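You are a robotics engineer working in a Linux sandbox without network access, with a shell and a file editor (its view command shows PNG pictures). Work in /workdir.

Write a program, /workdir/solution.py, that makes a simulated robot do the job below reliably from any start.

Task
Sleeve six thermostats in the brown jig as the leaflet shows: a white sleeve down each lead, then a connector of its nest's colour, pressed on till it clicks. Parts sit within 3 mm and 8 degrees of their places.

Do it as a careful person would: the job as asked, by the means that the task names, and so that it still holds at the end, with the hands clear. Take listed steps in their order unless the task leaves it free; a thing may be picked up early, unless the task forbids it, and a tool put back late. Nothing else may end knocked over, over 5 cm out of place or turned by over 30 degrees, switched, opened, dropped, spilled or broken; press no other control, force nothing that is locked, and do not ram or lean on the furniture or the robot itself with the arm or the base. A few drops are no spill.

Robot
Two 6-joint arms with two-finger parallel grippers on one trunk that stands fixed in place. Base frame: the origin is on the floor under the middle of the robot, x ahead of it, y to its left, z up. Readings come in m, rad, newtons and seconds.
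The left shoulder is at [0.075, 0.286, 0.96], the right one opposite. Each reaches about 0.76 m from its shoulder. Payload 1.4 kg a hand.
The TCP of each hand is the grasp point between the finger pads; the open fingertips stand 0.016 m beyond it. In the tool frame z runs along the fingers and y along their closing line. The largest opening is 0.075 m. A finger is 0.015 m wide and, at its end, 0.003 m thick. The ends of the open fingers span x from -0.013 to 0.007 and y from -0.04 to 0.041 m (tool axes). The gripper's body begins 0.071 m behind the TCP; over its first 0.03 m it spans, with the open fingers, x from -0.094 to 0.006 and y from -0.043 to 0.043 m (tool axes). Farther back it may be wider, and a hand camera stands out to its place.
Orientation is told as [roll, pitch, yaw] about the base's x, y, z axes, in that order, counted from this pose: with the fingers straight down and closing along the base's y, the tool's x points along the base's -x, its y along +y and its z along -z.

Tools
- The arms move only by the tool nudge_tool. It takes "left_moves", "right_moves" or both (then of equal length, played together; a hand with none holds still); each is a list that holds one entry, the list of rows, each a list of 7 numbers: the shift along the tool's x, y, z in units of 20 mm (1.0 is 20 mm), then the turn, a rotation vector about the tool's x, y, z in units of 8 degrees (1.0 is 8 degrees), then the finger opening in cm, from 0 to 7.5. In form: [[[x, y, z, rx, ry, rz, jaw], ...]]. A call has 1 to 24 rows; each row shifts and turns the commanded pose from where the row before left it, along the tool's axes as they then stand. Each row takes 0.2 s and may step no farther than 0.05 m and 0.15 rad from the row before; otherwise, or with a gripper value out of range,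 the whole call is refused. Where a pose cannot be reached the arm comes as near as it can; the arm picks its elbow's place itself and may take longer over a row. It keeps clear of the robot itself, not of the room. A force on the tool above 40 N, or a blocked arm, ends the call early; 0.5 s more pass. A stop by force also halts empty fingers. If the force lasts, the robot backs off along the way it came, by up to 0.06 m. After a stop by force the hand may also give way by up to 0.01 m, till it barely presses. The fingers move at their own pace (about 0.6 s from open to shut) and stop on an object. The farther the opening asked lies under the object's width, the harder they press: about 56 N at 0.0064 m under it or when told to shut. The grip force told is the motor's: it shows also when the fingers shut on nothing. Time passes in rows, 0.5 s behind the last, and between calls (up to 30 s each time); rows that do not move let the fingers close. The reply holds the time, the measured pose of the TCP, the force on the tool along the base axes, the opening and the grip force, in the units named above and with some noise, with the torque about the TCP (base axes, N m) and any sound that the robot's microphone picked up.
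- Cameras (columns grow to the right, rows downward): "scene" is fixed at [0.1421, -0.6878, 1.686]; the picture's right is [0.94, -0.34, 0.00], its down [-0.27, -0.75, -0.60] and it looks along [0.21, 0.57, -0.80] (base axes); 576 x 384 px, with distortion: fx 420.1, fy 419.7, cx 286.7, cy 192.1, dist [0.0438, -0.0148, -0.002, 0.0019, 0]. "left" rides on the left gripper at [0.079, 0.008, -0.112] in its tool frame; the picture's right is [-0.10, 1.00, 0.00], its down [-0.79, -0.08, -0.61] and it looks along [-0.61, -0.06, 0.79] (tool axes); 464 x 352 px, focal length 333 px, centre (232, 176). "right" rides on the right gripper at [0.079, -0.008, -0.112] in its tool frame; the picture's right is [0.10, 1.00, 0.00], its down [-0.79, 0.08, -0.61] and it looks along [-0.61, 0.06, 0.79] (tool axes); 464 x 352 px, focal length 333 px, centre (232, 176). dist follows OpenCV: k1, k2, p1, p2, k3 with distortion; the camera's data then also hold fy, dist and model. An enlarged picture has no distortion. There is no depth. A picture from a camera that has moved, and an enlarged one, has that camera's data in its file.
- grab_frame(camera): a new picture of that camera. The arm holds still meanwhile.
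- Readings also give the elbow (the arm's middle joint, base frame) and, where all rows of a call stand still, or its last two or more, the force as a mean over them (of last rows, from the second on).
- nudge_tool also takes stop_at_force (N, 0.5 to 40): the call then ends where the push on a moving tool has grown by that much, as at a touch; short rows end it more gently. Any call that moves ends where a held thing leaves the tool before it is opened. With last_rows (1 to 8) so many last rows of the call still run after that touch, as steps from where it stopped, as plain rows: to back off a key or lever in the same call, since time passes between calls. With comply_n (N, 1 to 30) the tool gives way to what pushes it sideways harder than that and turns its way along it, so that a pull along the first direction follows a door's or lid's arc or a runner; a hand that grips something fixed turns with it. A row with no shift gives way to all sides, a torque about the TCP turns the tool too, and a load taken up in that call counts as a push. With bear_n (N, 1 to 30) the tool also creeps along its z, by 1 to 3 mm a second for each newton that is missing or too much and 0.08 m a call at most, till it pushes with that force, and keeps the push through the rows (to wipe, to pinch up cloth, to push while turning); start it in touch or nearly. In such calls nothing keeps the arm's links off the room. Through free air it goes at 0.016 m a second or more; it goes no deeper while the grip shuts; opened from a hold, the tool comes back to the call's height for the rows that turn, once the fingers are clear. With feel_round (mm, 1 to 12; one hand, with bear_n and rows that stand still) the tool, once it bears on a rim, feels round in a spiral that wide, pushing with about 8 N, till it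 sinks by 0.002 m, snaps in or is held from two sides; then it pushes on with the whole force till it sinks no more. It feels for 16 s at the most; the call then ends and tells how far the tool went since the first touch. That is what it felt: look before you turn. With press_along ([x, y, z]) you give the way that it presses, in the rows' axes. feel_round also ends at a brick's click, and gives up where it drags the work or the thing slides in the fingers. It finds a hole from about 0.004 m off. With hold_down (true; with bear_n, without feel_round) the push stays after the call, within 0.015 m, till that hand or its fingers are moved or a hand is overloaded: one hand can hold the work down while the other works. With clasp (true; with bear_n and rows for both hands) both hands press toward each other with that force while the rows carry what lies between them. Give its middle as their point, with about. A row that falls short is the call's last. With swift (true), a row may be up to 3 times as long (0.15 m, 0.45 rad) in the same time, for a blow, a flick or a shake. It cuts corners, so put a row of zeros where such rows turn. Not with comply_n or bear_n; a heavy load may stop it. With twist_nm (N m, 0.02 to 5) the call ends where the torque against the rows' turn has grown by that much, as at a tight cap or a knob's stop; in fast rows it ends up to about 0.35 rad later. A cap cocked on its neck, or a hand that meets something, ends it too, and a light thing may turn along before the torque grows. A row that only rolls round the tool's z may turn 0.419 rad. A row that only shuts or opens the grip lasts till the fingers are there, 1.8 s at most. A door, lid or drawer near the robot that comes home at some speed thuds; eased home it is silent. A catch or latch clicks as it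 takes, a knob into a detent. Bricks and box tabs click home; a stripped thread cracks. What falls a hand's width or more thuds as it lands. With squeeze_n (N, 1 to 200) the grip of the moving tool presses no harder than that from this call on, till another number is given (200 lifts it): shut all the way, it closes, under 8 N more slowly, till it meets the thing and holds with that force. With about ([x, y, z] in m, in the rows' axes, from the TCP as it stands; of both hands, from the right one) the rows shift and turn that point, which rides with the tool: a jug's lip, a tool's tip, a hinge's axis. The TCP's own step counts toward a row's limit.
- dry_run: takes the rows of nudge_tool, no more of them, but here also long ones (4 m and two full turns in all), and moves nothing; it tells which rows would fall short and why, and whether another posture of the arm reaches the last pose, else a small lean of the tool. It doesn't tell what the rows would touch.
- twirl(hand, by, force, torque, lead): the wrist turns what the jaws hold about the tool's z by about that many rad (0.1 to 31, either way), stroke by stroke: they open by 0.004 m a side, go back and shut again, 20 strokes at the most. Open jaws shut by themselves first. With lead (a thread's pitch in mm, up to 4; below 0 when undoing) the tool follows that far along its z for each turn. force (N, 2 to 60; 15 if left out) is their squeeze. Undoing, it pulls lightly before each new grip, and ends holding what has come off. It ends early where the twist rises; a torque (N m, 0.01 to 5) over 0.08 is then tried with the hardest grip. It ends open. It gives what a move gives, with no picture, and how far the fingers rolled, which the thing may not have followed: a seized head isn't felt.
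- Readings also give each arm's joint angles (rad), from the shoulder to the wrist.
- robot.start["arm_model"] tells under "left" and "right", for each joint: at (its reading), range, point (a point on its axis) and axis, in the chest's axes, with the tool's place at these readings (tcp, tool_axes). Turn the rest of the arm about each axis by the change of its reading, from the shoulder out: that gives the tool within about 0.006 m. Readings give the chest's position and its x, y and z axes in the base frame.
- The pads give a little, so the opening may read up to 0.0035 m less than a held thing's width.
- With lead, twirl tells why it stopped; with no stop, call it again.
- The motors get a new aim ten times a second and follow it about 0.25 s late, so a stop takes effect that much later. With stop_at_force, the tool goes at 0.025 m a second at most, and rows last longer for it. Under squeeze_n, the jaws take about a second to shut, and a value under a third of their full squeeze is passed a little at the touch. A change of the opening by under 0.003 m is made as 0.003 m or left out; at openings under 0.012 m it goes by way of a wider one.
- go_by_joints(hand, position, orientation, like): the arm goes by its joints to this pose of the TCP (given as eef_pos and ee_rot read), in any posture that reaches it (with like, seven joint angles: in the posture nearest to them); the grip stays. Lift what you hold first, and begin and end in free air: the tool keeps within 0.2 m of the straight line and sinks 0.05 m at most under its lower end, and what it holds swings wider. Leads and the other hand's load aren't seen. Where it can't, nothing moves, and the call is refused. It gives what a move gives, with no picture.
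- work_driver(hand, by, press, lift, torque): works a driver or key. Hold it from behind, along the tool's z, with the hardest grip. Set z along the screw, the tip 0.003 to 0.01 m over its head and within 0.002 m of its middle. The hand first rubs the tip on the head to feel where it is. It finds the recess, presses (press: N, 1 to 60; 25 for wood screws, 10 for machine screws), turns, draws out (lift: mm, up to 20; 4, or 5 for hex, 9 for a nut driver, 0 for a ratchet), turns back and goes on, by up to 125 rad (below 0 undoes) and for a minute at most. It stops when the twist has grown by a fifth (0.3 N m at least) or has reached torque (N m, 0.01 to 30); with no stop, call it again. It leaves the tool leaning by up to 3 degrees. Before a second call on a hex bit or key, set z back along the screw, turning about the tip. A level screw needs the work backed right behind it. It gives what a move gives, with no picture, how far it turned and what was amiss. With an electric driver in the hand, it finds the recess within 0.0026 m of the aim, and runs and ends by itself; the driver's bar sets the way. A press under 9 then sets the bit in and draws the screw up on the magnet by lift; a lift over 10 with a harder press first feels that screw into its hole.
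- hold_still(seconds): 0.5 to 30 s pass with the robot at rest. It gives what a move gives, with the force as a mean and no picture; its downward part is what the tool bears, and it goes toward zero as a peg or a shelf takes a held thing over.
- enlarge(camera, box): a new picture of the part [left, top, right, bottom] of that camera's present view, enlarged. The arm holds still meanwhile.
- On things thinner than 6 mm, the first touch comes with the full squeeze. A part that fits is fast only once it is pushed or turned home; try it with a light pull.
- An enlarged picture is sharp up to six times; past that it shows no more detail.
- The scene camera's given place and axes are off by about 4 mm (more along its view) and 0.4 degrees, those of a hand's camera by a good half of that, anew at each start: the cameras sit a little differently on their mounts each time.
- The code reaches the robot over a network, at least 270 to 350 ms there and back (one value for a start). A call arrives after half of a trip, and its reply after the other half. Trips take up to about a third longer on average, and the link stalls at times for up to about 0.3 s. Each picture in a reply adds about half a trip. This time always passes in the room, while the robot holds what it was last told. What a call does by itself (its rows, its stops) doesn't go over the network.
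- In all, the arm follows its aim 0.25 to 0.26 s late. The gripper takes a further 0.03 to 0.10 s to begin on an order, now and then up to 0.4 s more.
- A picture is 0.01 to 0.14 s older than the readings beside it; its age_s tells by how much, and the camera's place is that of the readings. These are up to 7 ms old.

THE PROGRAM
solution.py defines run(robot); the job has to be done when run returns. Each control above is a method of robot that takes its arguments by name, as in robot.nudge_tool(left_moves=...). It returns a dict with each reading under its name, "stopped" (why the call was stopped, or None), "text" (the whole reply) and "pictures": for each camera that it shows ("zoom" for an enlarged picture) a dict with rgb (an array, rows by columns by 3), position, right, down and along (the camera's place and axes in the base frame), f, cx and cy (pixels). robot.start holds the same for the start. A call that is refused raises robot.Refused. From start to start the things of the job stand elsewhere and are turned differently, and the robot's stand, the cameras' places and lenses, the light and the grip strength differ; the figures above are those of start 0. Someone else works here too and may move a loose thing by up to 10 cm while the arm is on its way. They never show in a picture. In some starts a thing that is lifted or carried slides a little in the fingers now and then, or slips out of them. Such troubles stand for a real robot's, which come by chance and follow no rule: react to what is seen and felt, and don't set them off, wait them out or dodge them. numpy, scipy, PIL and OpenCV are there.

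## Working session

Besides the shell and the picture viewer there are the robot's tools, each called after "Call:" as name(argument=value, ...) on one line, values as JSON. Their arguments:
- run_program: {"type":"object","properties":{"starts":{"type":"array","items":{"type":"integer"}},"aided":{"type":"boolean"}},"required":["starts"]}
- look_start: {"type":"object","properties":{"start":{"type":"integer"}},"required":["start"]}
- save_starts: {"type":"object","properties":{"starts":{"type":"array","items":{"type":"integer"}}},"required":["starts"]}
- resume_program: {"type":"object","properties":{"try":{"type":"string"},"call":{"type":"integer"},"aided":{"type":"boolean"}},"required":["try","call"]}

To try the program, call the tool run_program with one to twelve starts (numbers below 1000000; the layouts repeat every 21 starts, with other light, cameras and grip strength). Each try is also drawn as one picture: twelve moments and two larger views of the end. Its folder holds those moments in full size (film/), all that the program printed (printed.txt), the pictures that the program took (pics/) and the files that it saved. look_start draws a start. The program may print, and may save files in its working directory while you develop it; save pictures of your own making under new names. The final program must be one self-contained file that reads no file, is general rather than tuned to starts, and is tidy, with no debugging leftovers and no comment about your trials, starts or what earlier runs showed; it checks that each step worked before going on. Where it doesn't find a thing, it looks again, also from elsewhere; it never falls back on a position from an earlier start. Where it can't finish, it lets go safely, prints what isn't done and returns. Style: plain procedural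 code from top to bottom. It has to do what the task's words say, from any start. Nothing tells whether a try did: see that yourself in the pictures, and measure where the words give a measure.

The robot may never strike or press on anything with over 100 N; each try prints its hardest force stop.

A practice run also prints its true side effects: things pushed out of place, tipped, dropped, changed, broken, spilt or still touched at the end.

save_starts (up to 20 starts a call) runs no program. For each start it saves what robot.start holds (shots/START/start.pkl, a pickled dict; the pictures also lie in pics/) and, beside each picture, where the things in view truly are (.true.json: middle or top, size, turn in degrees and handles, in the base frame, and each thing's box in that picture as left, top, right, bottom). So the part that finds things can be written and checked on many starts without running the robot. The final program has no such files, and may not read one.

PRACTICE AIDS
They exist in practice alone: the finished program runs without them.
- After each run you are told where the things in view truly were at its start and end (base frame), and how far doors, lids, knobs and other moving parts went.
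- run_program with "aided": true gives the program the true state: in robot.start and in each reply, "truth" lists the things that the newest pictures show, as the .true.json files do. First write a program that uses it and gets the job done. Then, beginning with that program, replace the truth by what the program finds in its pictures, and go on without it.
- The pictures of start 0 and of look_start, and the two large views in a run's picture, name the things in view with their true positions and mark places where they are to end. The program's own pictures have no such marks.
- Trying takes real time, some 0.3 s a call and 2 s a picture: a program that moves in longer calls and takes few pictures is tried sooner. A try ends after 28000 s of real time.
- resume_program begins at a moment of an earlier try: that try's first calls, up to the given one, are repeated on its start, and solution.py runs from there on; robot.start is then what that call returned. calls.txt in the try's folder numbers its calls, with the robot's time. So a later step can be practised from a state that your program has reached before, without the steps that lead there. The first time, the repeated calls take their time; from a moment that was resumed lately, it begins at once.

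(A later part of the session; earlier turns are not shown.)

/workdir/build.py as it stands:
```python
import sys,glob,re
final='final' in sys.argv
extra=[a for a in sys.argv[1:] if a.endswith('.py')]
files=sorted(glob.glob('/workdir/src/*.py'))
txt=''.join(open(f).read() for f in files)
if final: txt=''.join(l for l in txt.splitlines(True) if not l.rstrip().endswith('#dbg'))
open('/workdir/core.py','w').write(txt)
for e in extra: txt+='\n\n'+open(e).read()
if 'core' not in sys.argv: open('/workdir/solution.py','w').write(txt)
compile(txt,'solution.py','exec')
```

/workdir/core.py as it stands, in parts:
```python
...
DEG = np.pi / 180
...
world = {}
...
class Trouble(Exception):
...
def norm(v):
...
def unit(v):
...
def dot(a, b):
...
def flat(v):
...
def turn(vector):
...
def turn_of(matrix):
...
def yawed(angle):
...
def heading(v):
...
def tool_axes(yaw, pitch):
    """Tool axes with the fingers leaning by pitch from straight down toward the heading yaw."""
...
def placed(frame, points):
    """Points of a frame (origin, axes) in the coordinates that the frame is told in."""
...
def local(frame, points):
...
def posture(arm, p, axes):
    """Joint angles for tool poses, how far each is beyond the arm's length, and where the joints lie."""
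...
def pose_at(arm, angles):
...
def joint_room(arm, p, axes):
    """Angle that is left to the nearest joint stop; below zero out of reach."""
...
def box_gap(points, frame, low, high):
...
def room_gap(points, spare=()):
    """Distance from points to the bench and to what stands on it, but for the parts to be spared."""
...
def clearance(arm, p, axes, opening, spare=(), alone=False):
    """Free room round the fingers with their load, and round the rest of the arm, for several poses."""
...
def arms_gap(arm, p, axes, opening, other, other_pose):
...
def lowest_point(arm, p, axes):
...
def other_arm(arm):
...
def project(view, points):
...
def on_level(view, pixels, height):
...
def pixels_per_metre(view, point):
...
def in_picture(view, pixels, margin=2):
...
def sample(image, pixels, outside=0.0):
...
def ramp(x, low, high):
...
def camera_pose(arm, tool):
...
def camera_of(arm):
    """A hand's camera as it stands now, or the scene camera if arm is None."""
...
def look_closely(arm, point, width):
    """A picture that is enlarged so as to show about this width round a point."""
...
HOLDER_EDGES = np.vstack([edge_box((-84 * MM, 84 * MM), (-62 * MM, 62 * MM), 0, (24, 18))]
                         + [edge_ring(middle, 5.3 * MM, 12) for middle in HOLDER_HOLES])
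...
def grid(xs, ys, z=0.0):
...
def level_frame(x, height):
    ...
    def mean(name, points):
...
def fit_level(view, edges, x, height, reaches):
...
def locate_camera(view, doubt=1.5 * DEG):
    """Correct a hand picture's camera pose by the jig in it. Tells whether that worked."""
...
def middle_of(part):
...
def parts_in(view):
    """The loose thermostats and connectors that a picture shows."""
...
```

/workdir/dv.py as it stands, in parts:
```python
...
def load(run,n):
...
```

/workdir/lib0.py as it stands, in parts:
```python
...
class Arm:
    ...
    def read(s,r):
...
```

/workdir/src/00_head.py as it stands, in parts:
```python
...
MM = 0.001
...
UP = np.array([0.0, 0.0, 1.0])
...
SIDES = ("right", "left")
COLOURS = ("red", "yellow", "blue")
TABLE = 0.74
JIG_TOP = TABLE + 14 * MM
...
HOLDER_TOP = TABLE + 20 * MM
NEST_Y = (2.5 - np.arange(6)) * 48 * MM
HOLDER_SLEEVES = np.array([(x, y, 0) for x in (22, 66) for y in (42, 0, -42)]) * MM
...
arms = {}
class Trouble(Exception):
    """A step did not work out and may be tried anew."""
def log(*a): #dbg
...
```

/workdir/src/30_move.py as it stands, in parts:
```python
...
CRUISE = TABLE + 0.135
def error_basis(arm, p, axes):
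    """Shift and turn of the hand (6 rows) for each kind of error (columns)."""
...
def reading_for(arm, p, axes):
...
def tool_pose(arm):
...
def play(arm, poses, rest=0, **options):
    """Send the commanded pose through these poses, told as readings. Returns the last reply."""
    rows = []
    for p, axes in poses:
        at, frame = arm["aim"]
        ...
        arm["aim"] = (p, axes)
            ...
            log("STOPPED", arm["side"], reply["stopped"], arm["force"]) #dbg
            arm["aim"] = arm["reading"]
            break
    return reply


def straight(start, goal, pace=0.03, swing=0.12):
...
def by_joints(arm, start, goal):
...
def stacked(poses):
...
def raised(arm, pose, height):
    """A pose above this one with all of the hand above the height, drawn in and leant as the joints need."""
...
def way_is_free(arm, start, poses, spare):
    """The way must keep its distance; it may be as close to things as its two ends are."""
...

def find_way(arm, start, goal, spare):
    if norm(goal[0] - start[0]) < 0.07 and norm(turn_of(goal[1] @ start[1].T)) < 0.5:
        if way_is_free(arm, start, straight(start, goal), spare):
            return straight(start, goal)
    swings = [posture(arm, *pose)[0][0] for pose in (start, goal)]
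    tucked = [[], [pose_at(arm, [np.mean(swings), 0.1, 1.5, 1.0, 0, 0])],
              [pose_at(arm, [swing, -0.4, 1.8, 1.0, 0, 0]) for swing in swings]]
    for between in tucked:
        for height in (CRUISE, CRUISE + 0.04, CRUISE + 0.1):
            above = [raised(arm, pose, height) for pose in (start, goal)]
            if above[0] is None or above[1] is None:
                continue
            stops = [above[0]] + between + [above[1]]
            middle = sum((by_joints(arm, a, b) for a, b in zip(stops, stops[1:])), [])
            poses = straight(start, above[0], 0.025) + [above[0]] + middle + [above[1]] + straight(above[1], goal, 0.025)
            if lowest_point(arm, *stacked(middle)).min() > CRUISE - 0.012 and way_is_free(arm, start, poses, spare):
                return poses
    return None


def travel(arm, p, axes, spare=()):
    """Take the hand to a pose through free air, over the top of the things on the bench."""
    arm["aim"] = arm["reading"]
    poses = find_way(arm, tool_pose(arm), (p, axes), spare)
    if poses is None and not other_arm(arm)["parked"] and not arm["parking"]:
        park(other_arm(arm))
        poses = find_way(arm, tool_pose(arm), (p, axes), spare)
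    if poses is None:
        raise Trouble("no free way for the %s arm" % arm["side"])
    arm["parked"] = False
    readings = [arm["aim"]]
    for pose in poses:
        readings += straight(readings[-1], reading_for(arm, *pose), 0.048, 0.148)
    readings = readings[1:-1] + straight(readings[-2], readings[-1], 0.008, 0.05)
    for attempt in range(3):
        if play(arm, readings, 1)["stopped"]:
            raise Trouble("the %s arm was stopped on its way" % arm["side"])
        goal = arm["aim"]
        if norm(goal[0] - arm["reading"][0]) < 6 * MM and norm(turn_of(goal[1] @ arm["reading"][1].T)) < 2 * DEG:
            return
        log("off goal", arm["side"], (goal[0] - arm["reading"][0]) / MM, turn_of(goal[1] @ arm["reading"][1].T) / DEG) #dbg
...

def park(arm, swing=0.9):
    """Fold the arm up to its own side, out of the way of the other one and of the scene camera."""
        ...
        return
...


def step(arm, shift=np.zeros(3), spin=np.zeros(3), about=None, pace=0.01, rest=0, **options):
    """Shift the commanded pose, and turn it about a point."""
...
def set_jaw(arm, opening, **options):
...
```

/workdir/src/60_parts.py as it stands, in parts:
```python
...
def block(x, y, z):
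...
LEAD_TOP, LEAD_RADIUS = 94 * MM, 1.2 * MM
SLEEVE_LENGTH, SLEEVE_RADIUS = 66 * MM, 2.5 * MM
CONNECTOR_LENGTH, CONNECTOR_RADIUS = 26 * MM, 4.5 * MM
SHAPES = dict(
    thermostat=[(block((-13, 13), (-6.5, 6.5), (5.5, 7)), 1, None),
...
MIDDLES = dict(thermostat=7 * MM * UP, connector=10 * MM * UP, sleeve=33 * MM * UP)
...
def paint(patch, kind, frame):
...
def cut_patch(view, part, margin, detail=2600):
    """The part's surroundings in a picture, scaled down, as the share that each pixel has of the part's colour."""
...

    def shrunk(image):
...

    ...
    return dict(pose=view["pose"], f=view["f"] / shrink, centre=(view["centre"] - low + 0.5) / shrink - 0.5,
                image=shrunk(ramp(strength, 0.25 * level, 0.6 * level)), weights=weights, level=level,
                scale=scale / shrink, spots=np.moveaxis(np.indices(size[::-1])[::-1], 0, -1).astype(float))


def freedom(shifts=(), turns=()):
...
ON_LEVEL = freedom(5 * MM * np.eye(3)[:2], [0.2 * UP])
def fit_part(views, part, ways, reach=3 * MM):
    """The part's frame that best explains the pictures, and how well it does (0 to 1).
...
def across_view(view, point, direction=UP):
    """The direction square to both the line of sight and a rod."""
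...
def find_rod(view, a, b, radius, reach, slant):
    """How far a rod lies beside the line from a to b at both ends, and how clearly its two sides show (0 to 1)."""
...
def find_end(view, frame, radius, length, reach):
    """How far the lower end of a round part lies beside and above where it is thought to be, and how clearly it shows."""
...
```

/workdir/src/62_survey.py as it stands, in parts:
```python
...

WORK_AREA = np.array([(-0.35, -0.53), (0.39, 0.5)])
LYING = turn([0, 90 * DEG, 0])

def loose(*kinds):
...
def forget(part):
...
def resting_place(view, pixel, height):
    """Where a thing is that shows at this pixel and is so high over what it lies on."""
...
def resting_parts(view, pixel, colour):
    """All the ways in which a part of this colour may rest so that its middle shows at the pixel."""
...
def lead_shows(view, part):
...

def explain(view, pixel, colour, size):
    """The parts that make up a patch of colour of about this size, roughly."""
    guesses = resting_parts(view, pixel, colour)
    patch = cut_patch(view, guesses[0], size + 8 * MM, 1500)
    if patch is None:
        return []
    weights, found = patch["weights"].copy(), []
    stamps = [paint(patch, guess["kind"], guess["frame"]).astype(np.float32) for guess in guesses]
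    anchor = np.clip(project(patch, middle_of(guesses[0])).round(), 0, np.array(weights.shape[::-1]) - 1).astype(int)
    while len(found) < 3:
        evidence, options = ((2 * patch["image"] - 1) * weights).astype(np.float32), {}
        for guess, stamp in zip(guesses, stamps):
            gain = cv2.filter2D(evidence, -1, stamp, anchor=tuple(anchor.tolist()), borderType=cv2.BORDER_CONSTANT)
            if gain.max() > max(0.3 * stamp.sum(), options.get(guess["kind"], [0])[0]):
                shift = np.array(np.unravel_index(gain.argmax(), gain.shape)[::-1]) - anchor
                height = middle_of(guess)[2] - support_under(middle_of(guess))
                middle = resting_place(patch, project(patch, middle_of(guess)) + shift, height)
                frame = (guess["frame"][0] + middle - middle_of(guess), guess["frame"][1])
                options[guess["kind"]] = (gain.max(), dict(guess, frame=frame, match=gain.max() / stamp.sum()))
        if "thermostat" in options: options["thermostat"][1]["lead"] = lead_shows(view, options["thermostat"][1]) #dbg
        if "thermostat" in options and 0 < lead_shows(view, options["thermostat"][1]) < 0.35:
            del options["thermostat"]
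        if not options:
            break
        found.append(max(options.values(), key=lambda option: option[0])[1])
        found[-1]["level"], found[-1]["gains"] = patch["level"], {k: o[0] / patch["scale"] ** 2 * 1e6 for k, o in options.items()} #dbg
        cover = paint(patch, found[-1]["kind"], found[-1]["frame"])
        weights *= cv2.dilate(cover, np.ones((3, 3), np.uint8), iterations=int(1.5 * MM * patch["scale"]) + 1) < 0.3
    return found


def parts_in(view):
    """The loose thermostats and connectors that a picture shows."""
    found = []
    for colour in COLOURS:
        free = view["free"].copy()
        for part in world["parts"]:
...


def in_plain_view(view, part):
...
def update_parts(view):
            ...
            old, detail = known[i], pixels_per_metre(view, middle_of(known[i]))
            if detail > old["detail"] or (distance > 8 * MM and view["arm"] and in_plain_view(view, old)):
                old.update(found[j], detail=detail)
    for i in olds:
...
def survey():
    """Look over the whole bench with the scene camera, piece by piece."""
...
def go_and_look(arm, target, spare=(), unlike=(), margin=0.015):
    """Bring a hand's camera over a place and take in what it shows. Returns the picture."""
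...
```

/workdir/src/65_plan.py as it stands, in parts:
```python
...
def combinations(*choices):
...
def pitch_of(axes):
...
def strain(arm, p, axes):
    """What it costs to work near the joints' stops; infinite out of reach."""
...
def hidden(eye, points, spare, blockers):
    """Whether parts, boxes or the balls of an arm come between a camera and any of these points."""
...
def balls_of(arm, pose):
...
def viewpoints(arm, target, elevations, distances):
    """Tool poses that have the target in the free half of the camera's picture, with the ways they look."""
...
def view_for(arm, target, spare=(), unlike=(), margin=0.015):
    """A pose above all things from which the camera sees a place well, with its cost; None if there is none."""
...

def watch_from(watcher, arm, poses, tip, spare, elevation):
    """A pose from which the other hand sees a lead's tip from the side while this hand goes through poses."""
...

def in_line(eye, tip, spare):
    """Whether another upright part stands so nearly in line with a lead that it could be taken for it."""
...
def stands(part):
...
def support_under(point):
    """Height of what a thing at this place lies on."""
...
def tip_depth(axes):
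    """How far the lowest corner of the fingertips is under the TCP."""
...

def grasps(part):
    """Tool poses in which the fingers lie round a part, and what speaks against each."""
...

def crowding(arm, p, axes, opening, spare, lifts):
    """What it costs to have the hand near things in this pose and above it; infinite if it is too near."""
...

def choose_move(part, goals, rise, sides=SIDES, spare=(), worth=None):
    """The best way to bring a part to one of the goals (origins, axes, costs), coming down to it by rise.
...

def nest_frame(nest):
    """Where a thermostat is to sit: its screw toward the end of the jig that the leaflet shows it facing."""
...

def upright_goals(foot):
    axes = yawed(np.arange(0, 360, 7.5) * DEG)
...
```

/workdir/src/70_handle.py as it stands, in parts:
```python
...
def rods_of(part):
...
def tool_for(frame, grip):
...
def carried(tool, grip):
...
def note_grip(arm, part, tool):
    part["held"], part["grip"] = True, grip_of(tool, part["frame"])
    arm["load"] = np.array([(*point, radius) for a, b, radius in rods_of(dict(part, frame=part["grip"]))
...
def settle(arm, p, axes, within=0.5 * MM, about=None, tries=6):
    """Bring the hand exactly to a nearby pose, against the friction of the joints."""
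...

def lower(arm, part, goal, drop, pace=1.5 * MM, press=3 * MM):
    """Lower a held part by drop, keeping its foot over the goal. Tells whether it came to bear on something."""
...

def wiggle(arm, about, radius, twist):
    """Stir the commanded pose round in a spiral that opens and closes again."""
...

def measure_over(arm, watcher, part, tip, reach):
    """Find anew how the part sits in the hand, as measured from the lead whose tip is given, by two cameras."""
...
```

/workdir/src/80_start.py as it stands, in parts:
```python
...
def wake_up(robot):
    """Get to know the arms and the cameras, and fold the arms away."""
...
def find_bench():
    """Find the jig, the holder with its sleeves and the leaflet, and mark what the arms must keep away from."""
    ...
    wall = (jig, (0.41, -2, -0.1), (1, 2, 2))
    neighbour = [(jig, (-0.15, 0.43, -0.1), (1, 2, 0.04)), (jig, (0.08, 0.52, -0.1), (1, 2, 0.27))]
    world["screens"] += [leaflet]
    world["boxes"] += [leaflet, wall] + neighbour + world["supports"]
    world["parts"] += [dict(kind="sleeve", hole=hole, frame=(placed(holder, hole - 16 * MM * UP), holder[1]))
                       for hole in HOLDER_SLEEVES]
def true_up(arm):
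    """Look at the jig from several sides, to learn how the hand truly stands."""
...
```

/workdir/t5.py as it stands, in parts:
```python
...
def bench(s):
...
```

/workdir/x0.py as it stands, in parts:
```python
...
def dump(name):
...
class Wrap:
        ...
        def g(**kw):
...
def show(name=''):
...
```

```bash
cd /workdir && python3 build.py core && cat > b1.py <<'E'
# offline check of parts_in on saved views against the saved truth
import sys,glob,json
exec(open('/workdir/dv.py').read())
def truth(s):
    th={}
    for c in ['scene','left','right']:
        for t in json.load(open(f'shots/{s%21}/pics/000_{c}.true.json'))['things']: th[(t['name'],tuple(t['centre']))]=t
    return [t for t in th.values() if 'therm' in t['name'] or 'conn' in t['name']]
def nearest(s,p):
    T=truth(s);m=middle_of(p);d=[norm(flat(np.array(t['centre'])-m)) for t in T];i=int(np.argmin(d));return T[i],d[i]
if __name__=='__main__':
  for run in sys.argv[1:]:
    s=int(run.split('start')[1])
    for f in sorted(glob.glob(f'runs/{run}/v*.pkl'))[7:]:
        n=int(f[-7:-4]);v=load(run,n)
        if 'holder' not in world or not world['supports']:continue
        if v['arm']:locate_camera(v,4*DEG)
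        out=[]
        for p in parts_in(v):
            t,d=nearest(s,p);ok=d<0.015 and p['kind'][:4] in t['name']
            if p['colour']=='yellow' or not ok:out.append('%s%s%s m%.2f L%.2f q%.2f%s'%('' if ok else '!!',p['kind'][0].upper(),p['colour'][0],p['match'],p['level'],p.get('lead',-1),'' if ok else '(%s %d %s)'%(t['name'][-10:-6],d*1000,(local(world['jig'],middle_of(p))*1000).round()[:2])))
        print(s,n,(v['arm'] or {'side':'S'})['side'][0],' | '.join(out))
E
grep -h -E "jig|holder|leaflet|true up|mount|TEXT|off goal|STOP" runs/025_start*/log.txt | cut -c1-110 | awk '{$1="";print}' | paste - - | cut -c1-200 | head -40; python3 b1.py 025_start0 025_start11 025_start15
```

```text
 mount right [-0.32 -2.15 2.81] [-0.01 0.08 0.01 -0.08]	 off goal right [-6.49 0.19 -0.36] [ 0.24 0.94 -0.23]
 mount left [ 2.54 -1.27 0.2 ] [-0. -0.04 0. 0.04]	 off goal left [-2.06 -4.77 -4.22] [-0.48 0.26 0.15]
 jig [486.31 8.02 1.14] 0.99 [1. 0.96 1. 1. 1. 1. ]	 holder [ 29.92 -255.86 6. ] 0.94
 leaflet [206.6 109.59 -14. ] -1.95	 true up right 16 True (np.int64(324), np.int64(332))
 true up right 17 True (np.int64(339), np.int64(356))	 true up right 18 True (np.int64(179), np.int64(182))
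 off goal right [ 4.39 -4.02 1.49] [-0.68 -0.63 0.52]	 true up left 19 True (np.int64(304), np.int64(312))
 true up left 20 True (np.int64(318), np.int64(321))	 true up left 21 True (np.int64(244), np.int64(247))
 mount right [ 1.96 0.05 -0.01] [-0.01 0.15 0.01 -0.15]	 mount left [-6.34 -1.16 2.61] [ 0.02 0.22 -0.02 -0.21]
 jig [487.5 -55.47 -1.95] 0.99 [1. 1. 1. 0.99 1. 1. ]	 holder [ 29.91 -254.08 6. ] 0.87
 leaflet [204.69 -72.43 -14. ] -12.9	 true up right 18 True (np.int64(310), np.int64(312))
 true up right 19 True (np.int64(333), np.int64(356))	 true up right 20 True (np.int64(193), np.int64(197))
 true up left 21 True (np.int64(293), np.int64(302))	 true up left 22 True (np.int64(339), np.int64(345))
 true up left 23 True (np.int64(232), np.int64(239))	 mount right [ 1.17 3.19 -0.73] [ 0.01 -0.07 -0.01 0.08]
 mount left [-2.37 -0.56 0.8 ] [-0. -0.02 0. 0.02]	 jig [ 337.79 -343.06 5489.12] 1.0 [1. 1. 1. 0.99 1. 1. ]
 holder [ 30.05 -256.03 6. ] 0.8	 leaflet [245.34 -40.17 -14. ] 1.05
 true up right 16 True (np.int64(281), np.int64(281))	 true up right 17 True (np.int64(181), np.int64(181))
 true up right 18 True (np.int64(260), np.int64(261))	 true up left 19 True (np.int64(335), np.int64(351))
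 true up left 20 True (np.int64(306), np.int64(356))	 true up left 21 True (np.int64(285), np.int64(298))
 mount right [-1.46 -1.84 1.91] [ 0.02 -0.18 -0.02 0.18]	 mount left [ 2.31 -1.05 1.05] [ 0.05 0.55 -0.04 -0.53]
 jig [491.46 47.2 0.27] 0.98 [1. 0.99 1. 0.54 1. 0.78]	 holder [ 29.88 -255.57 6. ] 0.86
 leaflet [240.51 -19.51 -14. ] 2.24	 off goal right [ 6.05 -2.64 -4.01] [-0.32 -0.01 -0. ]
 true up right 17 True (np.int64(291), np.int64(295))	 true up right 18 True (np.int64(332), np.int64(356))
 true up right 19 True (np.int64(298), np.int64(305))	 true up left 20 True (np.int64(295), np.int64(298))
 true up left 21 True (np.int64(228), np.int64(229))	 true up left 22 True (np.int64(213), np.int64(220))
 mount right [-2. -3.05 2.68] [-0.01 0.16 0.01 -0.16]	 off goal right [-6.56 -2.52 3.69] [ 0.16 0.57 -0.53]
 mount left [ 0.48 -1.96 2.76] [ 0.02 0.26 -0.02 -0.25]	 jig [ 339.77 -333.53 5488.98] 0.99 [1. 0.99 1. 0.96 1. 1. ]
 holder [ 30.02 -253.49 6. ] 0.76	 leaflet [216.01 -18.33 -14. ] -6.85
 true up right 17 True (np.int64(287), np.int64(289))	 true up right 18 True (np.int64(173), np.int64(178))
 true up right 19 True (np.int64(346), np.int64(355))	 off goal left [-4.17 -3.38 -6.42] [ 0.34 -0.22 -0.03]
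 true up left 20 True (np.int64(323), np.int64(341))	 true up left 21 True (np.int64(293), np.int64(356))
 true up left 22 True (np.int64(288), np.int64(296))	 mount right [-2.13 3.15 2.99] [ 0. -0.05 -0. 0.05]
 mount left [1.88 0.89 1.04] [ 0.04 0.52 -0.04 -0.5 ]	 off goal left [-3.68 -5.26 -0.59] [-0.85 0.99 -0.01]
 jig [ 347.06 -423.27 5504.83] 0.96 [1. 0.99 1. 0.97 0.99 1. ]	 holder [ 29.7 -257.79 6. ] 0.81
 leaflet [214.68 -1.03 -14. ] -4.41	 true up right 16 True (np.int64(273), np.int64(273))
 true up right 17 True (np.int64(204), np.int64(205))	 true up right 18 True (np.int64(191), np.int64(191))
 true up left 19 True (np.int64(331), np.int64(356))	 true up left 20 True (np.int64(300), np.int64(356))
 true up left 21 True (np.int64(329), np.int64(349))	 off goal left [-6.76 -0.65 3.69] [0.18 0.3 1.05]
0 8 S !!Cr m0.82 L0.89 q-1.00(ther 320 [ 27. 499.]) | Ty m0.68 L0.38 q0.94 | Ty m0.91 L0.38 q0.94 | Ty m0.93 L0.39 q0.93 | !!Cy m0.97 L0.74 q-1.00( con 64 [130.  -0.]) | Ty m0.67 L0.38 q0.93 | Cy m0.97 L0.79 q-1.00
0 9 S !!Cr m0.97 L0.83 q-1.00(ther 88 [ -8. -60.]) | Cy m0.97 L0.82 q-1.00 | Ty m0.84 L0.42 q0.93 | Ty m0.69 L0.40 q0.91
0 10 S 
0 11 S 
0 12 S !!Cr m0.97 L0.84 q-1.00(ther 88 [ -8. -60.]) | !!Cy m0.96 L0.75 q-1.00( con 64 [130.   0.]) | Ty m0.84 L0.41 q0.92
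0 13 S !!Cr m0.83 L0.89 q-1.00(ther 318 [ 26. 497.]) | Ty m0.69 L0.37 q0.94 | Ty m0.92 L0.37 q0.94
0 14 S Cy m0.98 L0.77 q-1.00 | Ty m0.69 L0.40 q0.92
0 15 S 
0 16 r !!Cr m0.84 L0.75 q-1.00(ther 89 [ -8. -59.]) | Cy m0.96 L0.76 q-1.00 | Ty m0.86 L0.44 q0.91 | Ty m0.65 L0.39 q0.92 | !!Cy m0.93 L0.57 q-1.00( con 64 [130.  -0.]) | Ty m0.90 L0.35 q0.92 | Ty m0.74 L0.32 q0.82 | !!Ty m0.52 L0.54 q0.00(ther 260 [-48. 460.]) | !!Ty m0.35 L0.54 q0.00(ther 303 [-49. 503.]) | !!Cy m0.35 L0.54 q-1.00(ther 345 [-50. 546.])
0 17 r !!Cr m0.60 L0.59 q-1.00(ther 89 [ -8. -59.]) | Ty m0.93 L0.42 q0.93 | Ty m0.91 L0.36 q0.90 | !!Cy m0.89 L0.56 q-1.00( con 63 [130.  -1.]) | !!Cy m0.92 L0.31 q-1.00(ther 11 [156. 179.])
0 18 r !!Cr m0.87 L0.75 q-1.00(ther 89 [ -8. -59.]) | Ty m0.88 L0.36 q0.66 | !!Cy m0.94 L0.82 q-1.00( con 62 [131.  -1.]) | Ty m0.96 L0.41 q0.76
0 19 l !!Cr m0.68 L0.61 q-1.00(ther 88 [ -7. -59.]) | Cy m0.95 L0.69 q-1.00 | Ty m0.75 L0.38 q0.84 | Ty m0.88 L0.40 q0.72 | !!Cy m0.94 L0.65 q-1.00( con 63 [130.  -1.]) | Ty m0.93 L0.34 q0.87
0 20 l !!Cr m0.68 L0.74 q-1.00(ther 89 [ -8. -59.]) | Ty m0.92 L0.40 q0.88 | !!Cy m0.86 L0.77 q-1.00( con 64 [129.  -0.]) | Ty m0.81 L0.35 q0.82
0 21 l !!Cr m0.68 L0.69 q-1.00(ther 89 [ -8. -59.]) | Cy m0.90 L0.48 q-1.00 | !!Cy m0.88 L0.79 q-1.00( con 61 [130.  -3.]) | Ty m0.90 L0.39 q0.54 | Ty m0.96 L0.35 q0.68
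11 8 S 
11 9 S Ty m0.89 L0.41 q0.91 | !!Cy m0.96 L0.91 q-1.00( con 29 [ -72. -115.]) | Cy m0.78 L0.91 q-1.00 | Cy m0.33 L0.13 q-1.00 | Ty m0.86 L0.41 q0.94
11 10 S 
11 11 S Ty m0.85 L0.42 q0.94 | Ty m0.91 L0.44 q0.93 | Ty m0.90 L0.43 q0.93 | Ty m0.79 L0.42 q0.93 | Ty m0.87 L0.44 q0.93
11 12 S 
11 13 S 
11 14 S Ty m0.90 L0.43 q0.93
11 15 S 
11 16 r !!Cy m0.52 L0.11 q-1.00( con 53 [-21.  72.]) | Cy m0.99 L0.76 q-1.00 | !!Cy m0.91 L0.76 q-1.00( con 31 [ -72. -116.]) | Ty m0.88 L0.37 q0.91
11 17 r Ty m0.72 L0.36 q0.89
11 18 r Ty m0.96 L0.36 q0.75 | Ty m0.95 L0.37 q0.91 | !!Cy m0.93 L0.35 q-1.00(ther 4 [-91. 193.])
11 19 l !!Cy m0.97 L0.81 q-1.00( con 29 [ -72. -114.]) | Cy m0.78 L0.81 q-1.00 | Ty m0.88 L0.30 q0.76
11 20 l Ty m0.79 L0.37 q0.85 | Ty m0.93 L0.35 q0.90
11 21 l Cy m0.99 L0.68 q-1.00 | !!Cy m0.79 L0.31 q-1.00(ther 10 [128. -54.])
15 8 S !!Cy m0.97 L0.61 q-1.00( con 116 [ 192. -300.]) | Ty m0.84 L0.41 q0.91
15 9 S Ty m0.84 L0.40 q0.92 | Cy m0.94 L0.88 q-1.00
15 10 S Ty m0.87 L0.40 q0.89 | Ty m0.78 L0.41 q0.89 | Ty m0.93 L0.43 q0.89
15 11 S Ty m0.90 L0.42 q0.82
15 12 S Ty m0.86 L0.40 q0.00 | Ty m0.77 L0.41 q0.89 | Ty m0.85 L0.43 q0.87 | Ty m0.93 L0.43 q0.89
15 13 S 
15 14 S Ty m0.83 L0.41 q0.91 | Ty m0.87 L0.40 q0.90 | Ty m0.78 L0.41 q0.89
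15 15 S Ty m0.88 L0.40 q0.00 | Ty m0.77 L0.41 q0.90 | Ty m0.92 L0.44 q0.88
15 16 S !!Cy m0.97 L0.60 q-1.00( con 115 [ 192. -299.])
15 17 r !!Cy m0.45 L0.12 q-1.00( con 62 [-21.  72.]) | Cy m0.90 L0.66 q-1.00
15 18 r Cy m0.79 L0.91 q-1.00 | Ty m0.82 L0.44 q0.92 | Ty m0.40 L0.41 q0.00 | Ty m0.78 L0.41 q0.89
15 19 r !!Cy m0.66 L0.75 q-1.00( con 17 [-14.  18.]) | Ty m0.84 L0.38 q0.83 | Ty m0.95 L0.37 q0.91 | !!Cy m0.61 L0.54 q-1.00( con 113 [ 193. -297.])
15 20 l !!Cr m0.70 L0.61 q-1.00( con 52 [164. -80.]) | !!Cy m0.99 L0.71 q-1.00( con 46 [-22. -25.]) | !!Cy m0.39 L0.56 q-1.00( con 161 [ -12. -180.]) | !!Ty m0.96 L0.41 q0.87(ther 52 [115. 134.]) | !!Cy m0.80 L0.37 q-1.00( con 37 [132. -33.])
15 21 l Ty m0.70 L0.34 q0.93 | !!Cy m0.50 L0.29 q-1.00(ther 12 [101. 301.]) | !!Cy m0.94 L0.33 q-1.00(ther 9 [121. 191.])
15 22 l Cy m0.92 L0.77 q-1.00 | Ty m0.87 L0.37 q0.88 | !!Cy m0.85 L0.35 q-1.00( con 125 [ 194. -309.]) | !!Cb m0.77 L0.62 q-1.00( con 66 [  38. -315.])
```

```bash
cd /workdir && python3 - <<'E'
def sub(p,a,b,new):
    s=open(p).read();i=s.index(a);j=s.index(b,i+1) if b else len(s);open(p,'w').write(s[:i]+new+s[j:])
def rep(p,a,b):
    s=open(p).read();assert a in s,(p,a);open(p,'w').write(s.replace(a,b))
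P='src/62_survey.py'
sub(P,"def explain(","def parts_in(",'''def explain(view, pixel, colour, size):
    """The parts that make up a patch of colour of about this size, roughly."""
    guesses = resting_parts(view, pixel, colour)
    patch = cut_patch(view, guesses[0], size + 8 * MM, 1500)
    if patch is None or patch["level"] < 0.2:
        return []
    weights, found = patch["weights"].copy(), []
    stamps = [paint(patch, guess["kind"], guess["frame"]).astype(np.float32) for guess in guesses]
    anchor = np.clip(project(patch, middle_of(guesses[0])).round(), 0, np.array(weights.shape[::-1]) - 1).astype(int)
    while len(found) < 3 and np.sum(patch["image"] * weights) > (90 if found else 30) * (patch["scale"] * MM) ** 2:
        evidence, options = ((2 * patch["image"] - 1) * weights).astype(np.float32), {}
        for guess, stamp in zip(guesses, stamps):
            gain = cv2.filter2D(evidence, -1, stamp, anchor=tuple(anchor.tolist()), borderType=cv2.BORDER_CONSTANT)
            if gain.max() > options.get(guess["kind"], dict(gain=-1))["gain"]:
                shift = np.array(np.unravel_index(gain.argmax(), gain.shape)[::-1]) - anchor
                height = middle_of(guess)[2] - support_under(middle_of(guess))
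                middle = resting_place(patch, project(patch, middle_of(guess)) + shift, height)
                frame = (guess["frame"][0] + middle - middle_of(guess), guess["frame"][1])
                options[guess["kind"]] = dict(guess, frame=frame, gain=gain.max(), match=gain.max() / stamp.sum())
        part = options["connector"]
        if colour == "yellow":
            # Brass is a much duller yellow than the connectors' plastic.
            tone = np.average(patch["strength"], weights=paint(patch, "connector", part["frame"]) * patch["image"] * weights + 1e-9)
            lead = lead_shows(view, options["thermostat"])
            if tone < (0.58 if lead > 0.6 else 0.45):
                part = dict(options["thermostat"], lead=lead)
            part["tone"] = tone #dbg
        if part["match"] < 0.3:
            break
        found.append(part)
        cover = paint(patch, part["kind"], part["frame"])
        weights *= cv2.dilate(cover, np.ones((3, 3), np.uint8), iterations=int(1.5 * MM * patch["scale"]) + 1) < 0.3
    return [part for part in found if local(world["jig"], middle_of(part))[1] < NEIGHBOUR or part.get("lead", 0) > 0.6]


''')
rep(P,"LYING = turn(","NEIGHBOUR = 0.43\nLYING = turn(")
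rep(P,"WORK_AREA = np","# The job lies within this part of the jig's frame; to the left of NEIGHBOUR another job's things begin.\nWORK_AREA = np")
rep(P,'''def parts_in(view):
    """The loose thermostats and connectors that a picture shows."""
    found = []
    for colour in COLOURS:''','''def parts_in(view, colours=COLOURS):
    """The loose thermostats and connectors that a picture shows."""
    found = []
    for colour in colours:''')
rep(P,'''            if detail > old["detail"] or (distance > 8 * MM and view["arm"] and in_plain_view(view, old)):
                old.update(found[j], detail=detail)''','''            if detail > old["detail"] or (distance > 8 * MM and view["arm"] and in_plain_view(view, old)):
                old.update(found[j], detail=detail, examined=None)''')
rep('src/80_start.py',"(jig, (-0.15, 0.43, -0.1)","(jig, (-0.15, NEIGHBOUR, -0.1)")
rep('src/60_parts.py',"weights=weights, level=level,\n                scale","weights=weights, level=level,\n                strength=shrunk(strength), scale")
open(P,'a').write('''

def reversed_frame(part):
    foot, axes = part["frame"]
    if part["kind"] == "thermostat":
        return foot, axes @ yawed(np.pi)
    return 2 * middle_of(part) - foot, axes @ turn([0, np.pi, 0])


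def pin_shows(view, frame):
    """How much the place of a connector's pin stands out from what lies beside it (0 to 1)."""
    line = placed(frame, np.linspace(22, 24.5, 6)[:, None] * MM * UP)
    side = across_view(view, line[0], frame[1][:, 2])
    left, middle, right = (np.log(sample(view["rgb"], project(view, line[:, None] + np.array(offsets)[:, None] * MM * side)) + 15)
                           for offsets in ((-4, -3.5, -3), (-1, 0, 1), (3, 3.5, 4)))
    return ramp(np.minimum(norm(middle - left), norm(middle - right)).mean(), 0.1, 0.7)


def fit_either_way(views, part, ways, reach=3 * MM):
    """Fit a part both ways round. Returns the better frame, how well it fits, and by how much it is better."""
    fits = [fit_part(views, part, ways, reach)]
    fits.append(fit_part(views, dict(part, frame=reversed_frame(dict(part, frame=fits[0][0]))), ways, 2 * MM))
    scores = [quality + (part["kind"] == "connector") * 0.15 * np.mean([pin_shows(view, frame) for view in views])
              for frame, quality in fits]
    log("  either", [view["n"] for view in views], part["kind"], np.array([f[1] for f in fits]), np.array(scores)) #dbg
    return *fits[int(scores[1] > scores[0])], abs(scores[1] - scores[0])


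def close_up(arm, part, unlike):
    """An enlarged picture of a loose part from above, and the part as it roughly shows there."""
    whole = go_and_look(arm, middle_of(part), [part], unlike)
    if not any(part is other for other in world["parts"]):
        raise Trouble("a %s is no longer where it was" % part["kind"])
    view = look_closely(arm, middle_of(part), 0.1)
    found = [other for other in parts_in(view, [part["colour"]]) if norm(middle_of(other) - middle_of(part)) < 25 * MM]
    if not found:
        part["unseen"] = part.get("unseen", 0) + 1
        if part["unseen"] > 1:
            forget(part)
        raise Trouble("a %s does not show where it should" % part["kind"])
    return view, min(found, key=lambda other: norm(middle_of(other) - middle_of(part))), whole


def near_a_step(point):
    return any(box_gap(point, frame, low, np.add(high, 0.1 * UP)) < 15 * MM for frame, low, high in world["supports"])


def examine(arm, part):
    """Find exactly how a loose thermostat or connector lies."""
    view, rough, _ = close_up(arm, part, part.get("sights", [])[-2:] if part.get("fails") else [])
    views, ways = [view], ON_LEVEL
    sights = [unit(middle_of(rough) - view["pose"][0])]
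    if rough["kind"] == "connector" and not stands(rough) and near_a_step(middle_of(rough)):
        second, other, _ = close_up(arm, part, sights)
        sights.append(unit(middle_of(other) - second["pose"][0]))
        squares = [np.eye(3) - np.outer(sight, sight) for sight in sights]
        middle = np.linalg.solve(sum(squares), squares[0] @ view["pose"][0] + squares[1] @ second["pose"][0])
        if support_under(middle) == JIG_TOP and middle[2] > TABLE + 9 * MM:
            views = [view, second]
            ways = freedom(5 * MM * np.eye(3), 0.2 * rough["frame"][1].T[:2])
        else:
            level = HOLDER_TOP if middle[2] > TABLE + 15 * MM else TABLE
            middle = on_level(view, project(view, middle_of(rough)), level + CONNECTOR_RADIUS)
        rough["frame"] = (rough["frame"][0] + middle - middle_of(rough), rough["frame"][1])
    frame, quality, _ = fit_either_way(views, rough, ways)
    part.update(kind=rough["kind"], frame=frame, detail=pixels_per_metre(view, frame[0]), sights=sights, unseen=0,
                examined=arm["side"])
    log("examined", part["kind"], part["colour"], middle_of(part) * 1000, heading(frame[1][:, 0 if stands(part) else 2]) / DEG, frame[1][2, 2], quality) #dbg
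    if quality < 0.55:
        raise Trouble("a %s could not be made out" % part["kind"])


def examine_holder(arm, sleeve):
    """Find the holder anew as this hand's camera has it, and with it the sleeves that stand in it."""
    holder = world["holder"]
    go_and_look(arm, holder[0], loose("sleeve"), sleeve.get("sights", []) if sleeve.get("fails") else [])
    view = look_closely(arm, holder[0], 0.24)
    sleeve["sights"] = [unit(holder[0] - view["pose"][0])]
    x, share = fit_level(view, HOLDER_EDGES, np.r_[holder[0][:2], heading(holder[1][:, 0])], HOLDER_TOP, (16, 8, 4, 2, 2))
    log("holder", view["n"], (x[:2] - holder[0][:2]) / MM, share) #dbg
    if share > 0.4:
        holder = level_frame(x, HOLDER_TOP)
    for part in loose("sleeve"):
        if "hole" in part:
            part["frame"] = (placed(holder, part["hole"] - HOLE_DEPTH * UP), holder[1])
    sleeve["examined"] = arm["side"]
''')
rep(P,"def close_up(arm, part, unlike):\n    \"\"\"An enlarged picture of a loose part from above, and the part as it roughly shows there.\"\"\"\n    whole = go","def close_up(arm, part, unlike):\n    \"\"\"An enlarged picture of a loose part from above, and the part as it roughly shows there.\"\"\"\n    go")
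rep(P,"middle_of(part))), whole","middle_of(part)))");rep(P,"view, rough, _ = close_up","view, rough = close_up");rep(P,"second, other, _ = close_up","second, other = close_up")
rep('src/80_start.py',"hole - 16 * MM * UP","hole - HOLE_DEPTH * UP")
rep('src/00_head.py',"NEST_Y = ","HOLE_DEPTH = 16 * MM\nNEST_Y = ")

# ---- travel in legs
P='src/30_move.py'
sub(P,"def find_way(","def park(",'''def find_way(arm, start, goal, spare):
    """The legs of a free way, each a list of poses; None if there is no such way."""
    if norm(goal[0] - start[0]) < 0.07 and norm(turn_of(goal[1] @ start[1].T)) < 0.5:
        if way_is_free(arm, start, straight(start, goal, 0.01), spare):
            return [straight(start, goal)]
    swings = [posture(arm, *pose)[0][0] for pose in (start, goal)]
    tucked = [[], [pose_at(arm, [np.mean(swings), 0.1, 1.5, 1.0, 0, 0])],
              [pose_at(arm, [swing, -0.4, 1.8, 1.0, 0, 0]) for swing in swings]]
    for between in tucked:
        for height in (CRUISE, CRUISE + 0.04, CRUISE + 0.1):
            above = [raised(arm, pose, height) for pose in (start, goal)]
            if above[0] is None or above[1] is None:
                continue
            stops = [above[0]] + between + [above[1]]
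            middle = sum((by_joints(arm, a, b) for a, b in zip(stops, stops[1:])), [])
            legs = [straight(start, above[0], 0.02) + [above[0]] + middle, straight(above[1], goal, 0.02)]
            if lowest_point(arm, *stacked(middle)).min() > CRUISE - 0.012 and way_is_free(arm, start, sum(legs, []), spare):
                return legs if norm(above[1][0] - goal[0]) > 5 * MM else legs[:1]
    return None


def follow(arm, poses, within):
    """Go through poses and come to rest near the last one."""
    for _ in range(4):
        arm["aim"] = arm["reading"]
        readings = [arm["aim"]]
        for pose in poses:
            readings += straight(readings[-1], reading_for(arm, *pose), 0.048, 0.148)
        if play(arm, readings[1:-1] + straight(readings[-2], readings[-1], 0.008, 0.05), 1)["stopped"]:
            raise Trouble("the %s arm was stopped on its way" % arm["side"])
        here, poses = tool_pose(arm), poses[-1:]
        if norm(poses[0][0] - here[0]) < within and norm(turn_of(poses[0][1] @ here[1].T)) < 2 * DEG:
            return
    log("off goal", arm["side"], (poses[0][0] - here[0]) / MM, turn_of(poses[0][1] @ here[1].T) / DEG) #dbg
    if norm(poses[0][0] - here[0]) > 2 * within:
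        raise Trouble("the %s arm did not get to its goal" % arm["side"])


def travel(arm, p, axes, spare=()):
    """Take the hand to a pose through free air, over the top of the things on the bench."""
    other = other_arm(arm)
    may_yield = not other["parked"] and not arm["parking"] and other["load"] is None
    blocked = arms_gap(arm, p, axes, arm["jaw"], other, tool_pose(other))[0] < (0.04 if may_yield else 0.015)
    legs = None if blocked else find_way(arm, tool_pose(arm), (p, axes), spare)
    if legs is None and may_yield:
        park(other)
        legs = find_way(arm, tool_pose(arm), (p, axes), spare)
    if legs is None:
        raise Trouble("no free way for the %s arm" % arm["side"])
    arm["parked"] = False
    for leg in legs:
        follow(arm, leg, 4 * MM if len(legs) > 1 else 10 * MM)


''')
rep(P,'''            arm["aim"] = arm["reading"]
            break
    return reply''','''            arm["aim"] = arm["reading"]
            break
    if arm["load"] is not None and arm["jaw"] == 0 and arm["opening"] < 0.5 * arm["width"]:
        raise Trouble("a part slipped out of the %s hand" % arm["side"])
    return reply''')

# ---- planning
P='src/65_plan.py'
sub(P,"def watch_from(","def in_line(",'''def watch_poses(watcher, arm, poses, spots, spare, elevation):
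    """Poses from which the other hand sees some spots from the side while this hand goes through poses; the best first."""
    target = spots.mean(0)
    p, axes, sight, distance, cost = viewpoints(watcher, target, (5, 12, 20, 30, 40, 50), (0.2, 0.25, 0.3, 0.36, 0.43, 0.5))
    apart = abs(unit(flat(sight)) @ across_view(dict(pose=camera_pose(arm, poses[0])), target))
    cost = cost + 3 * distance + 4 * (1 - apart) + 4 * abs(sight[:, 2] + np.sin(elevation)) + np.where(apart > 0.6, 0, np.inf)
    some = np.argsort(cost)[:min(400, np.isfinite(cost).sum())]
    if len(some):
        gaps = [arms_gap(watcher, p[some], axes[some], watcher["jaw"], arm, pose) - 0.012 for pose in poses]
        some = some[np.min(gaps + list(clearance(watcher, p[some], axes[some], watcher["jaw"], alone=True)), 0) > 0.015]
    for i in some:
        if clear_sight(camera_pose(watcher, (p[i], axes[i]))[0], spots, spare, balls_of(arm, poses[0])):
            yield p[i], axes[i]


def clear_sight(eye, spots, spare, blockers):
    return not hidden(eye, spots, spare, blockers) and not (spots[:, 2].min() > TABLE + 0.05 and in_line(eye, spots[0], spare))


''')
sub(P,"def grasps(","def crowding(",'''def grasps(part, exact):
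    """Tool poses in which the fingers lie round a part, what speaks against each, and how wide the part is for them.

    exact asks for those in which the part can be fitted; the others only do to move it about.
    """
    foot, axis, kind = part["frame"][0], part["frame"][1][:, 2], part["kind"]
    width = 2 * dict(thermostat=LEAD_RADIUS, sleeve=SLEEVE_RADIUS, connector=CONNECTOR_RADIUS)[kind]
    if stands(part):
        heights = dict(thermostat=(32, 45, 60, 75, 86), sleeve=(38, 46, 54), connector=(17,))[kind]
        height, yaw, pitch = combinations(np.array(heights) * MM, np.arange(0, 360, 10) * DEG, np.arange(-20, 86, 7.5) * DEG)
        axes = turn(np.cross(UP, axis)) @ tool_axes(yaw, pitch)
        cost = 25 * (height - height.min()) + 1.5 * abs(pitch - 22 * DEG)
        foot_shows = np.arctan2(0.079 - height * np.sin(pitch), 0.112 + height * np.cos(pitch)) > 15 * DEG
        cost[~foot_shows] += {"thermostat": np.inf if exact else 1}.get(kind, 0)
        return foot + height[:, None] * axis, axes, cost, np.full(len(cost), width)
    places = dict(thermostat=(35, 55, 72), sleeve=(40, 52), connector=(15.5, 12))[kind]
    place, way, pitch = combinations(np.array(places) * MM, (0, np.pi), np.arange(-40, 61, 2.5) * DEG)
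    cost = (100 * abs(place - place[0]) if kind == "connector" else 0) + abs(pitch + 15 * DEG)
    spot, width = foot + place[:, None] * axis, np.full(len(cost), width)
    if kind == "connector" and not exact:
        aside, end_way, end_pitch = combinations(np.array([-3, 0, 3]) * MM, (np.pi / 2, -np.pi / 2), np.arange(-20, 41, 10) * DEG)
        spot = np.vstack([spot, foot + 13 * MM * axis + aside[:, None] * unit(np.cross(UP, axis))])
        way, pitch = np.r_[way, end_way], np.r_[pitch, end_pitch]
        cost, width = np.r_[cost, 2.5 + 150 * abs(aside) + abs(end_pitch)], np.r_[width, np.full(len(aside), CONNECTOR_LENGTH)]
    axes = tool_axes(heading(axis) + way, pitch)
    p = spot - 13 * MM * axes[..., 2]
    p[:, 2] = np.maximum(support_under(middle_of(part)) + 0.5 * MM, spot[:, 2] - 4 * MM) + tip_depth(axes)
    return p, axes, cost, width


def grips_for(part, exact):
    p, axes, cost, width = grasps(part, exact)
    inverse = axes.transpose(0, 2, 1)
    return (dot((part["frame"][0] - p)[:, None], inverse), inverse @ part["frame"][1]), cost, width


''')
sub(P,"def choose_move(","def nest_frame(",'''def goal_strain(arm, grips, goals, rise):
    """What it costs to bring a part down to each goal (columns) with each grip (rows)."""
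    p, axes = tool_for(goals, (grips[0][:, None], grips[1][:, None]))
    return goals[2] + strain(arm, p, axes) + strain(arm, p + rise * UP, axes)


def choose_move(part, goals, rise, exact=True, sides=SIDES):
    """The best way to bring a part to one of the goals (origins, axes, costs), coming down to it by rise.

    Returns the arm, how it has the part, how wide it opens for it, and the goal's number; or None.
    """
    held, options = part.get("held"), []
    grips, cost, width = ((part["grip"][0][None], part["grip"][1][None]), [0], [9 * MM]) if held else grips_for(part, exact)
    p, axes = tool_for(part["frame"], grips)
    for side in [held] if held else sides:
        start = np.zeros(1) if held else cost + strain(arms[side], p, axes) + strain(arms[side], p + 0.025 * UP, axes)
        some = np.argsort(start)[:min(np.isfinite(start).sum(), max(200, 60000 // len(goals[2])))]
        total = start[some, None] + goal_strain(arms[side], (grips[0][some], grips[1][some]), goals, rise)
        options += [(total[i, j], side, some[i], j) for i, j in np.argwhere(np.isfinite(total))]
    options.sort()
    best, takes, checks = (np.inf, None), {}, 0
    for total, side, i, j in options:
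        if total >= best[0] or checks > (250 if best[1] else 1200):
            break
        arm, grip = dict(arms[side], load=None), (grips[0][i], grips[1][i])
        if (side, i) not in takes:
            checks += 1
            slacks = ((0.02, 0), (0.014, 1)) if stands(part) else ((0.011, 0), (0.005, 0.7))
            takes[side, i] = (0, 0) if held else min(
                (crowding(arm, p[i], axes[i], width[i] + slack, [part], (2, 6, 25, 55, 90)) + extra, width[i] + slack)
                for slack, extra in slacks)
        if total + takes[side, i][0] < best[0]:
            checks += 1
            there = tool_for((goals[0][j], goals[1][j]), grip)
            total += takes[side, i][0] + crowding(arm, *there, max(width[i] + 0.009, 0.016), [part], (2, 6, 30, 60, 90))
            if total < best[0]:
                best = (total, dict(arm=arms[side], grip=grip, opening=takes[side, i][1], width=width[i], cost=total,
                                    goal=j, frame=(goals[0][j], goals[1][j])))
    return best[1]


''')
sub(P,"def upright_goals(",None,'''def lead_tip(nest):
    return nest_frame(nest)[0] + LEAD_TOP * UP


def fitted_frame(kind, nest):
    foot, axes = nest_frame(nest)
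    return foot + dict(thermostat=0, sleeve=SLEEVE_FOOT, connector=LEAD_TOP - CONNECTOR_DEPTH)[kind] * UP, axes


def fitting_goals(part, nests, costs=None):
    """The frames in which a part may be let go at these nests, as choose_move takes them; how high it has to come in over
    them; and the nest of each."""
    kind = part["kind"]
    nest, yaw = combinations(nests, [0] if kind == "thermostat" else np.arange(0, 360, 7.5) * DEG)
    feet = np.array([fitted_frame(kind, i)[0] for i in nest])
    if kind == "sleeve":
        feet[:, 2] += 3 * MM if "hole" in part else 50 * MM
    rise = 15 * MM + (0 if kind == "thermostat" else lead_tip(0)[2] - feet[0, 2])
    return (feet, nest_frame(0)[1] @ yawed(yaw), np.zeros(len(nest)) if costs is None else costs[nest]), rise, nest


def when_jig_is_full(function, *arguments):
    """What a function gives if all thermostats stand in the jig with their sleeves and connectors."""
    parts = world["parts"]
    world["parts"] = loose("connector") + [dict(kind=kind, frame=fitted_frame(kind, nest), nest=nest)
                                           for nest in range(6) for kind in ("thermostat", "sleeve")]
    try:
        return function(*arguments)
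    finally:
        world["parts"] = parts


def onward_cost(part, frames, nests):
    """For level frames on the bench, about what it would cost to fit the part from there."""
    example = dict(part, frame=(frames[0][0], frames[1][0]))
    grips, cost, _ = grips_for(example, True)
    some = np.flatnonzero(np.isfinite(cost))[::11 if stands(example) else 2]
    grips, cost = (grips[0][some], grips[1][some]), cost[some]
    p, axes = tool_for(frames, (grips[0][:, None], grips[1][:, None]))
    goals, rise, _ = fitting_goals(part, nests)
    best, each = np.full(len(frames[0]), 12.0), np.arange(len(frames[0]))
    for arm in arms.values():
        total = (cost + goal_strain(arm, grips, goals, rise).min(1))[:, None] + strain(arm, p, axes)
        i = total.argmin(0)
        far = clearance(dict(arm, load=None), p[i, each], axes[i, each], 0.02, [part], True)[1]
        best = np.minimum(best, total[i, each] + 6 * ramp(-far, -0.03, 0))
    return best


def bench_goals(part, nests):
    """Free places on the bench to which a part may be moved, with what it would cost to fit it from there."""
    kind = part["kind"]
    xs = np.r_[np.arange(-0.22, -0.06, 0.035), 0.07, 0.105]
    spots = placed(world["jig"], grid(xs, np.arange(-0.16, 0.3, 0.045), TABLE - JIG_TOP)).reshape(-1, 3)
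    others = np.array([middle_of(other) for other in world["parts"] if other is not part and not other.get("held")] + [UP])
    room = np.minimum(norm(flat(spots[:, None] - others)).min(1) - 15 * MM,
                      np.min([box_gap(spots + height * UP, *box) for box in world["boxes"] for height in (0.01, 0.06)], 0))
    needed = 50 * MM if kind == "sleeve" else 30 * MM
    spots, room = spots[room > needed], room[room > needed]
    if not len(spots):
        raise Trouble("there is no free place on the bench")
    i, yaw = combinations(np.arange(len(spots)), np.arange(0, 360, 30) * DEG)
    axes = yawed(yaw) if kind == "thermostat" else yawed(yaw) @ LYING
    feet = spots[i] if kind == "thermostat" else spots[i] + CONNECTOR_RADIUS * UP - axes @ MIDDLES[kind]
    if kind == "thermostat":
        onward = onward_cost(part, (feet, axes), nests)
    else:
        onward = when_jig_is_full(onward_cost, part, (feet, axes), nests)
    return feet, axes, 1.5 * onward + 30 * np.maximum(0.06 - room[i], 0) + norm(spots[i] - middle_of(part))
''')
rep('src/60_parts.py',"SHAPES = dict(","SLEEVE_FOOT, CONNECTOR_DEPTH = 9 * MM, 12 * MM\nSHAPES = dict(")

P='src/70_handle.py'
rep(P,'part["held"], part["grip"] = True, grip_of','part["held"], part["grip"] = arm["side"], grip_of')
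sub(P,"def lower(","def wiggle(",'''def lower(arm, point, goal, drop, pace=1.5 * MM):
    """Lower the hand by drop, keeping a point of it over the goal. Tells whether it came to bear on something."""
    first, lag = placed(tool_pose(arm), point)[2], np.inf
    for _ in range(int(drop / pace) + 8):
        here = placed(tool_pose(arm), point)
        if first - here[2] > drop - 0.4 * MM:
            return False
        down = min(pace, max(drop - first + here[2], 1 * MM))
        if step(arm, 0.5 * flat(goal - here) - down * UP, rest=1)["stopped"]:
            return True
        behind = arm["reading"][0][2] - arm["aim"][0][2]
        log("   lower", (placed(tool_pose(arm), point) - goal) / MM, behind / MM, arm["force"]) #dbg
        if behind > max(lag, 0.5 * MM) + 3 * MM:
            return True
        lag = min(lag, behind)
    return True


def ease_off(arm):
    """Take most of the push out of a hand that bears on something."""
    step(arm, arm["reading"][0] - arm["aim"][0], rest=1)


''')
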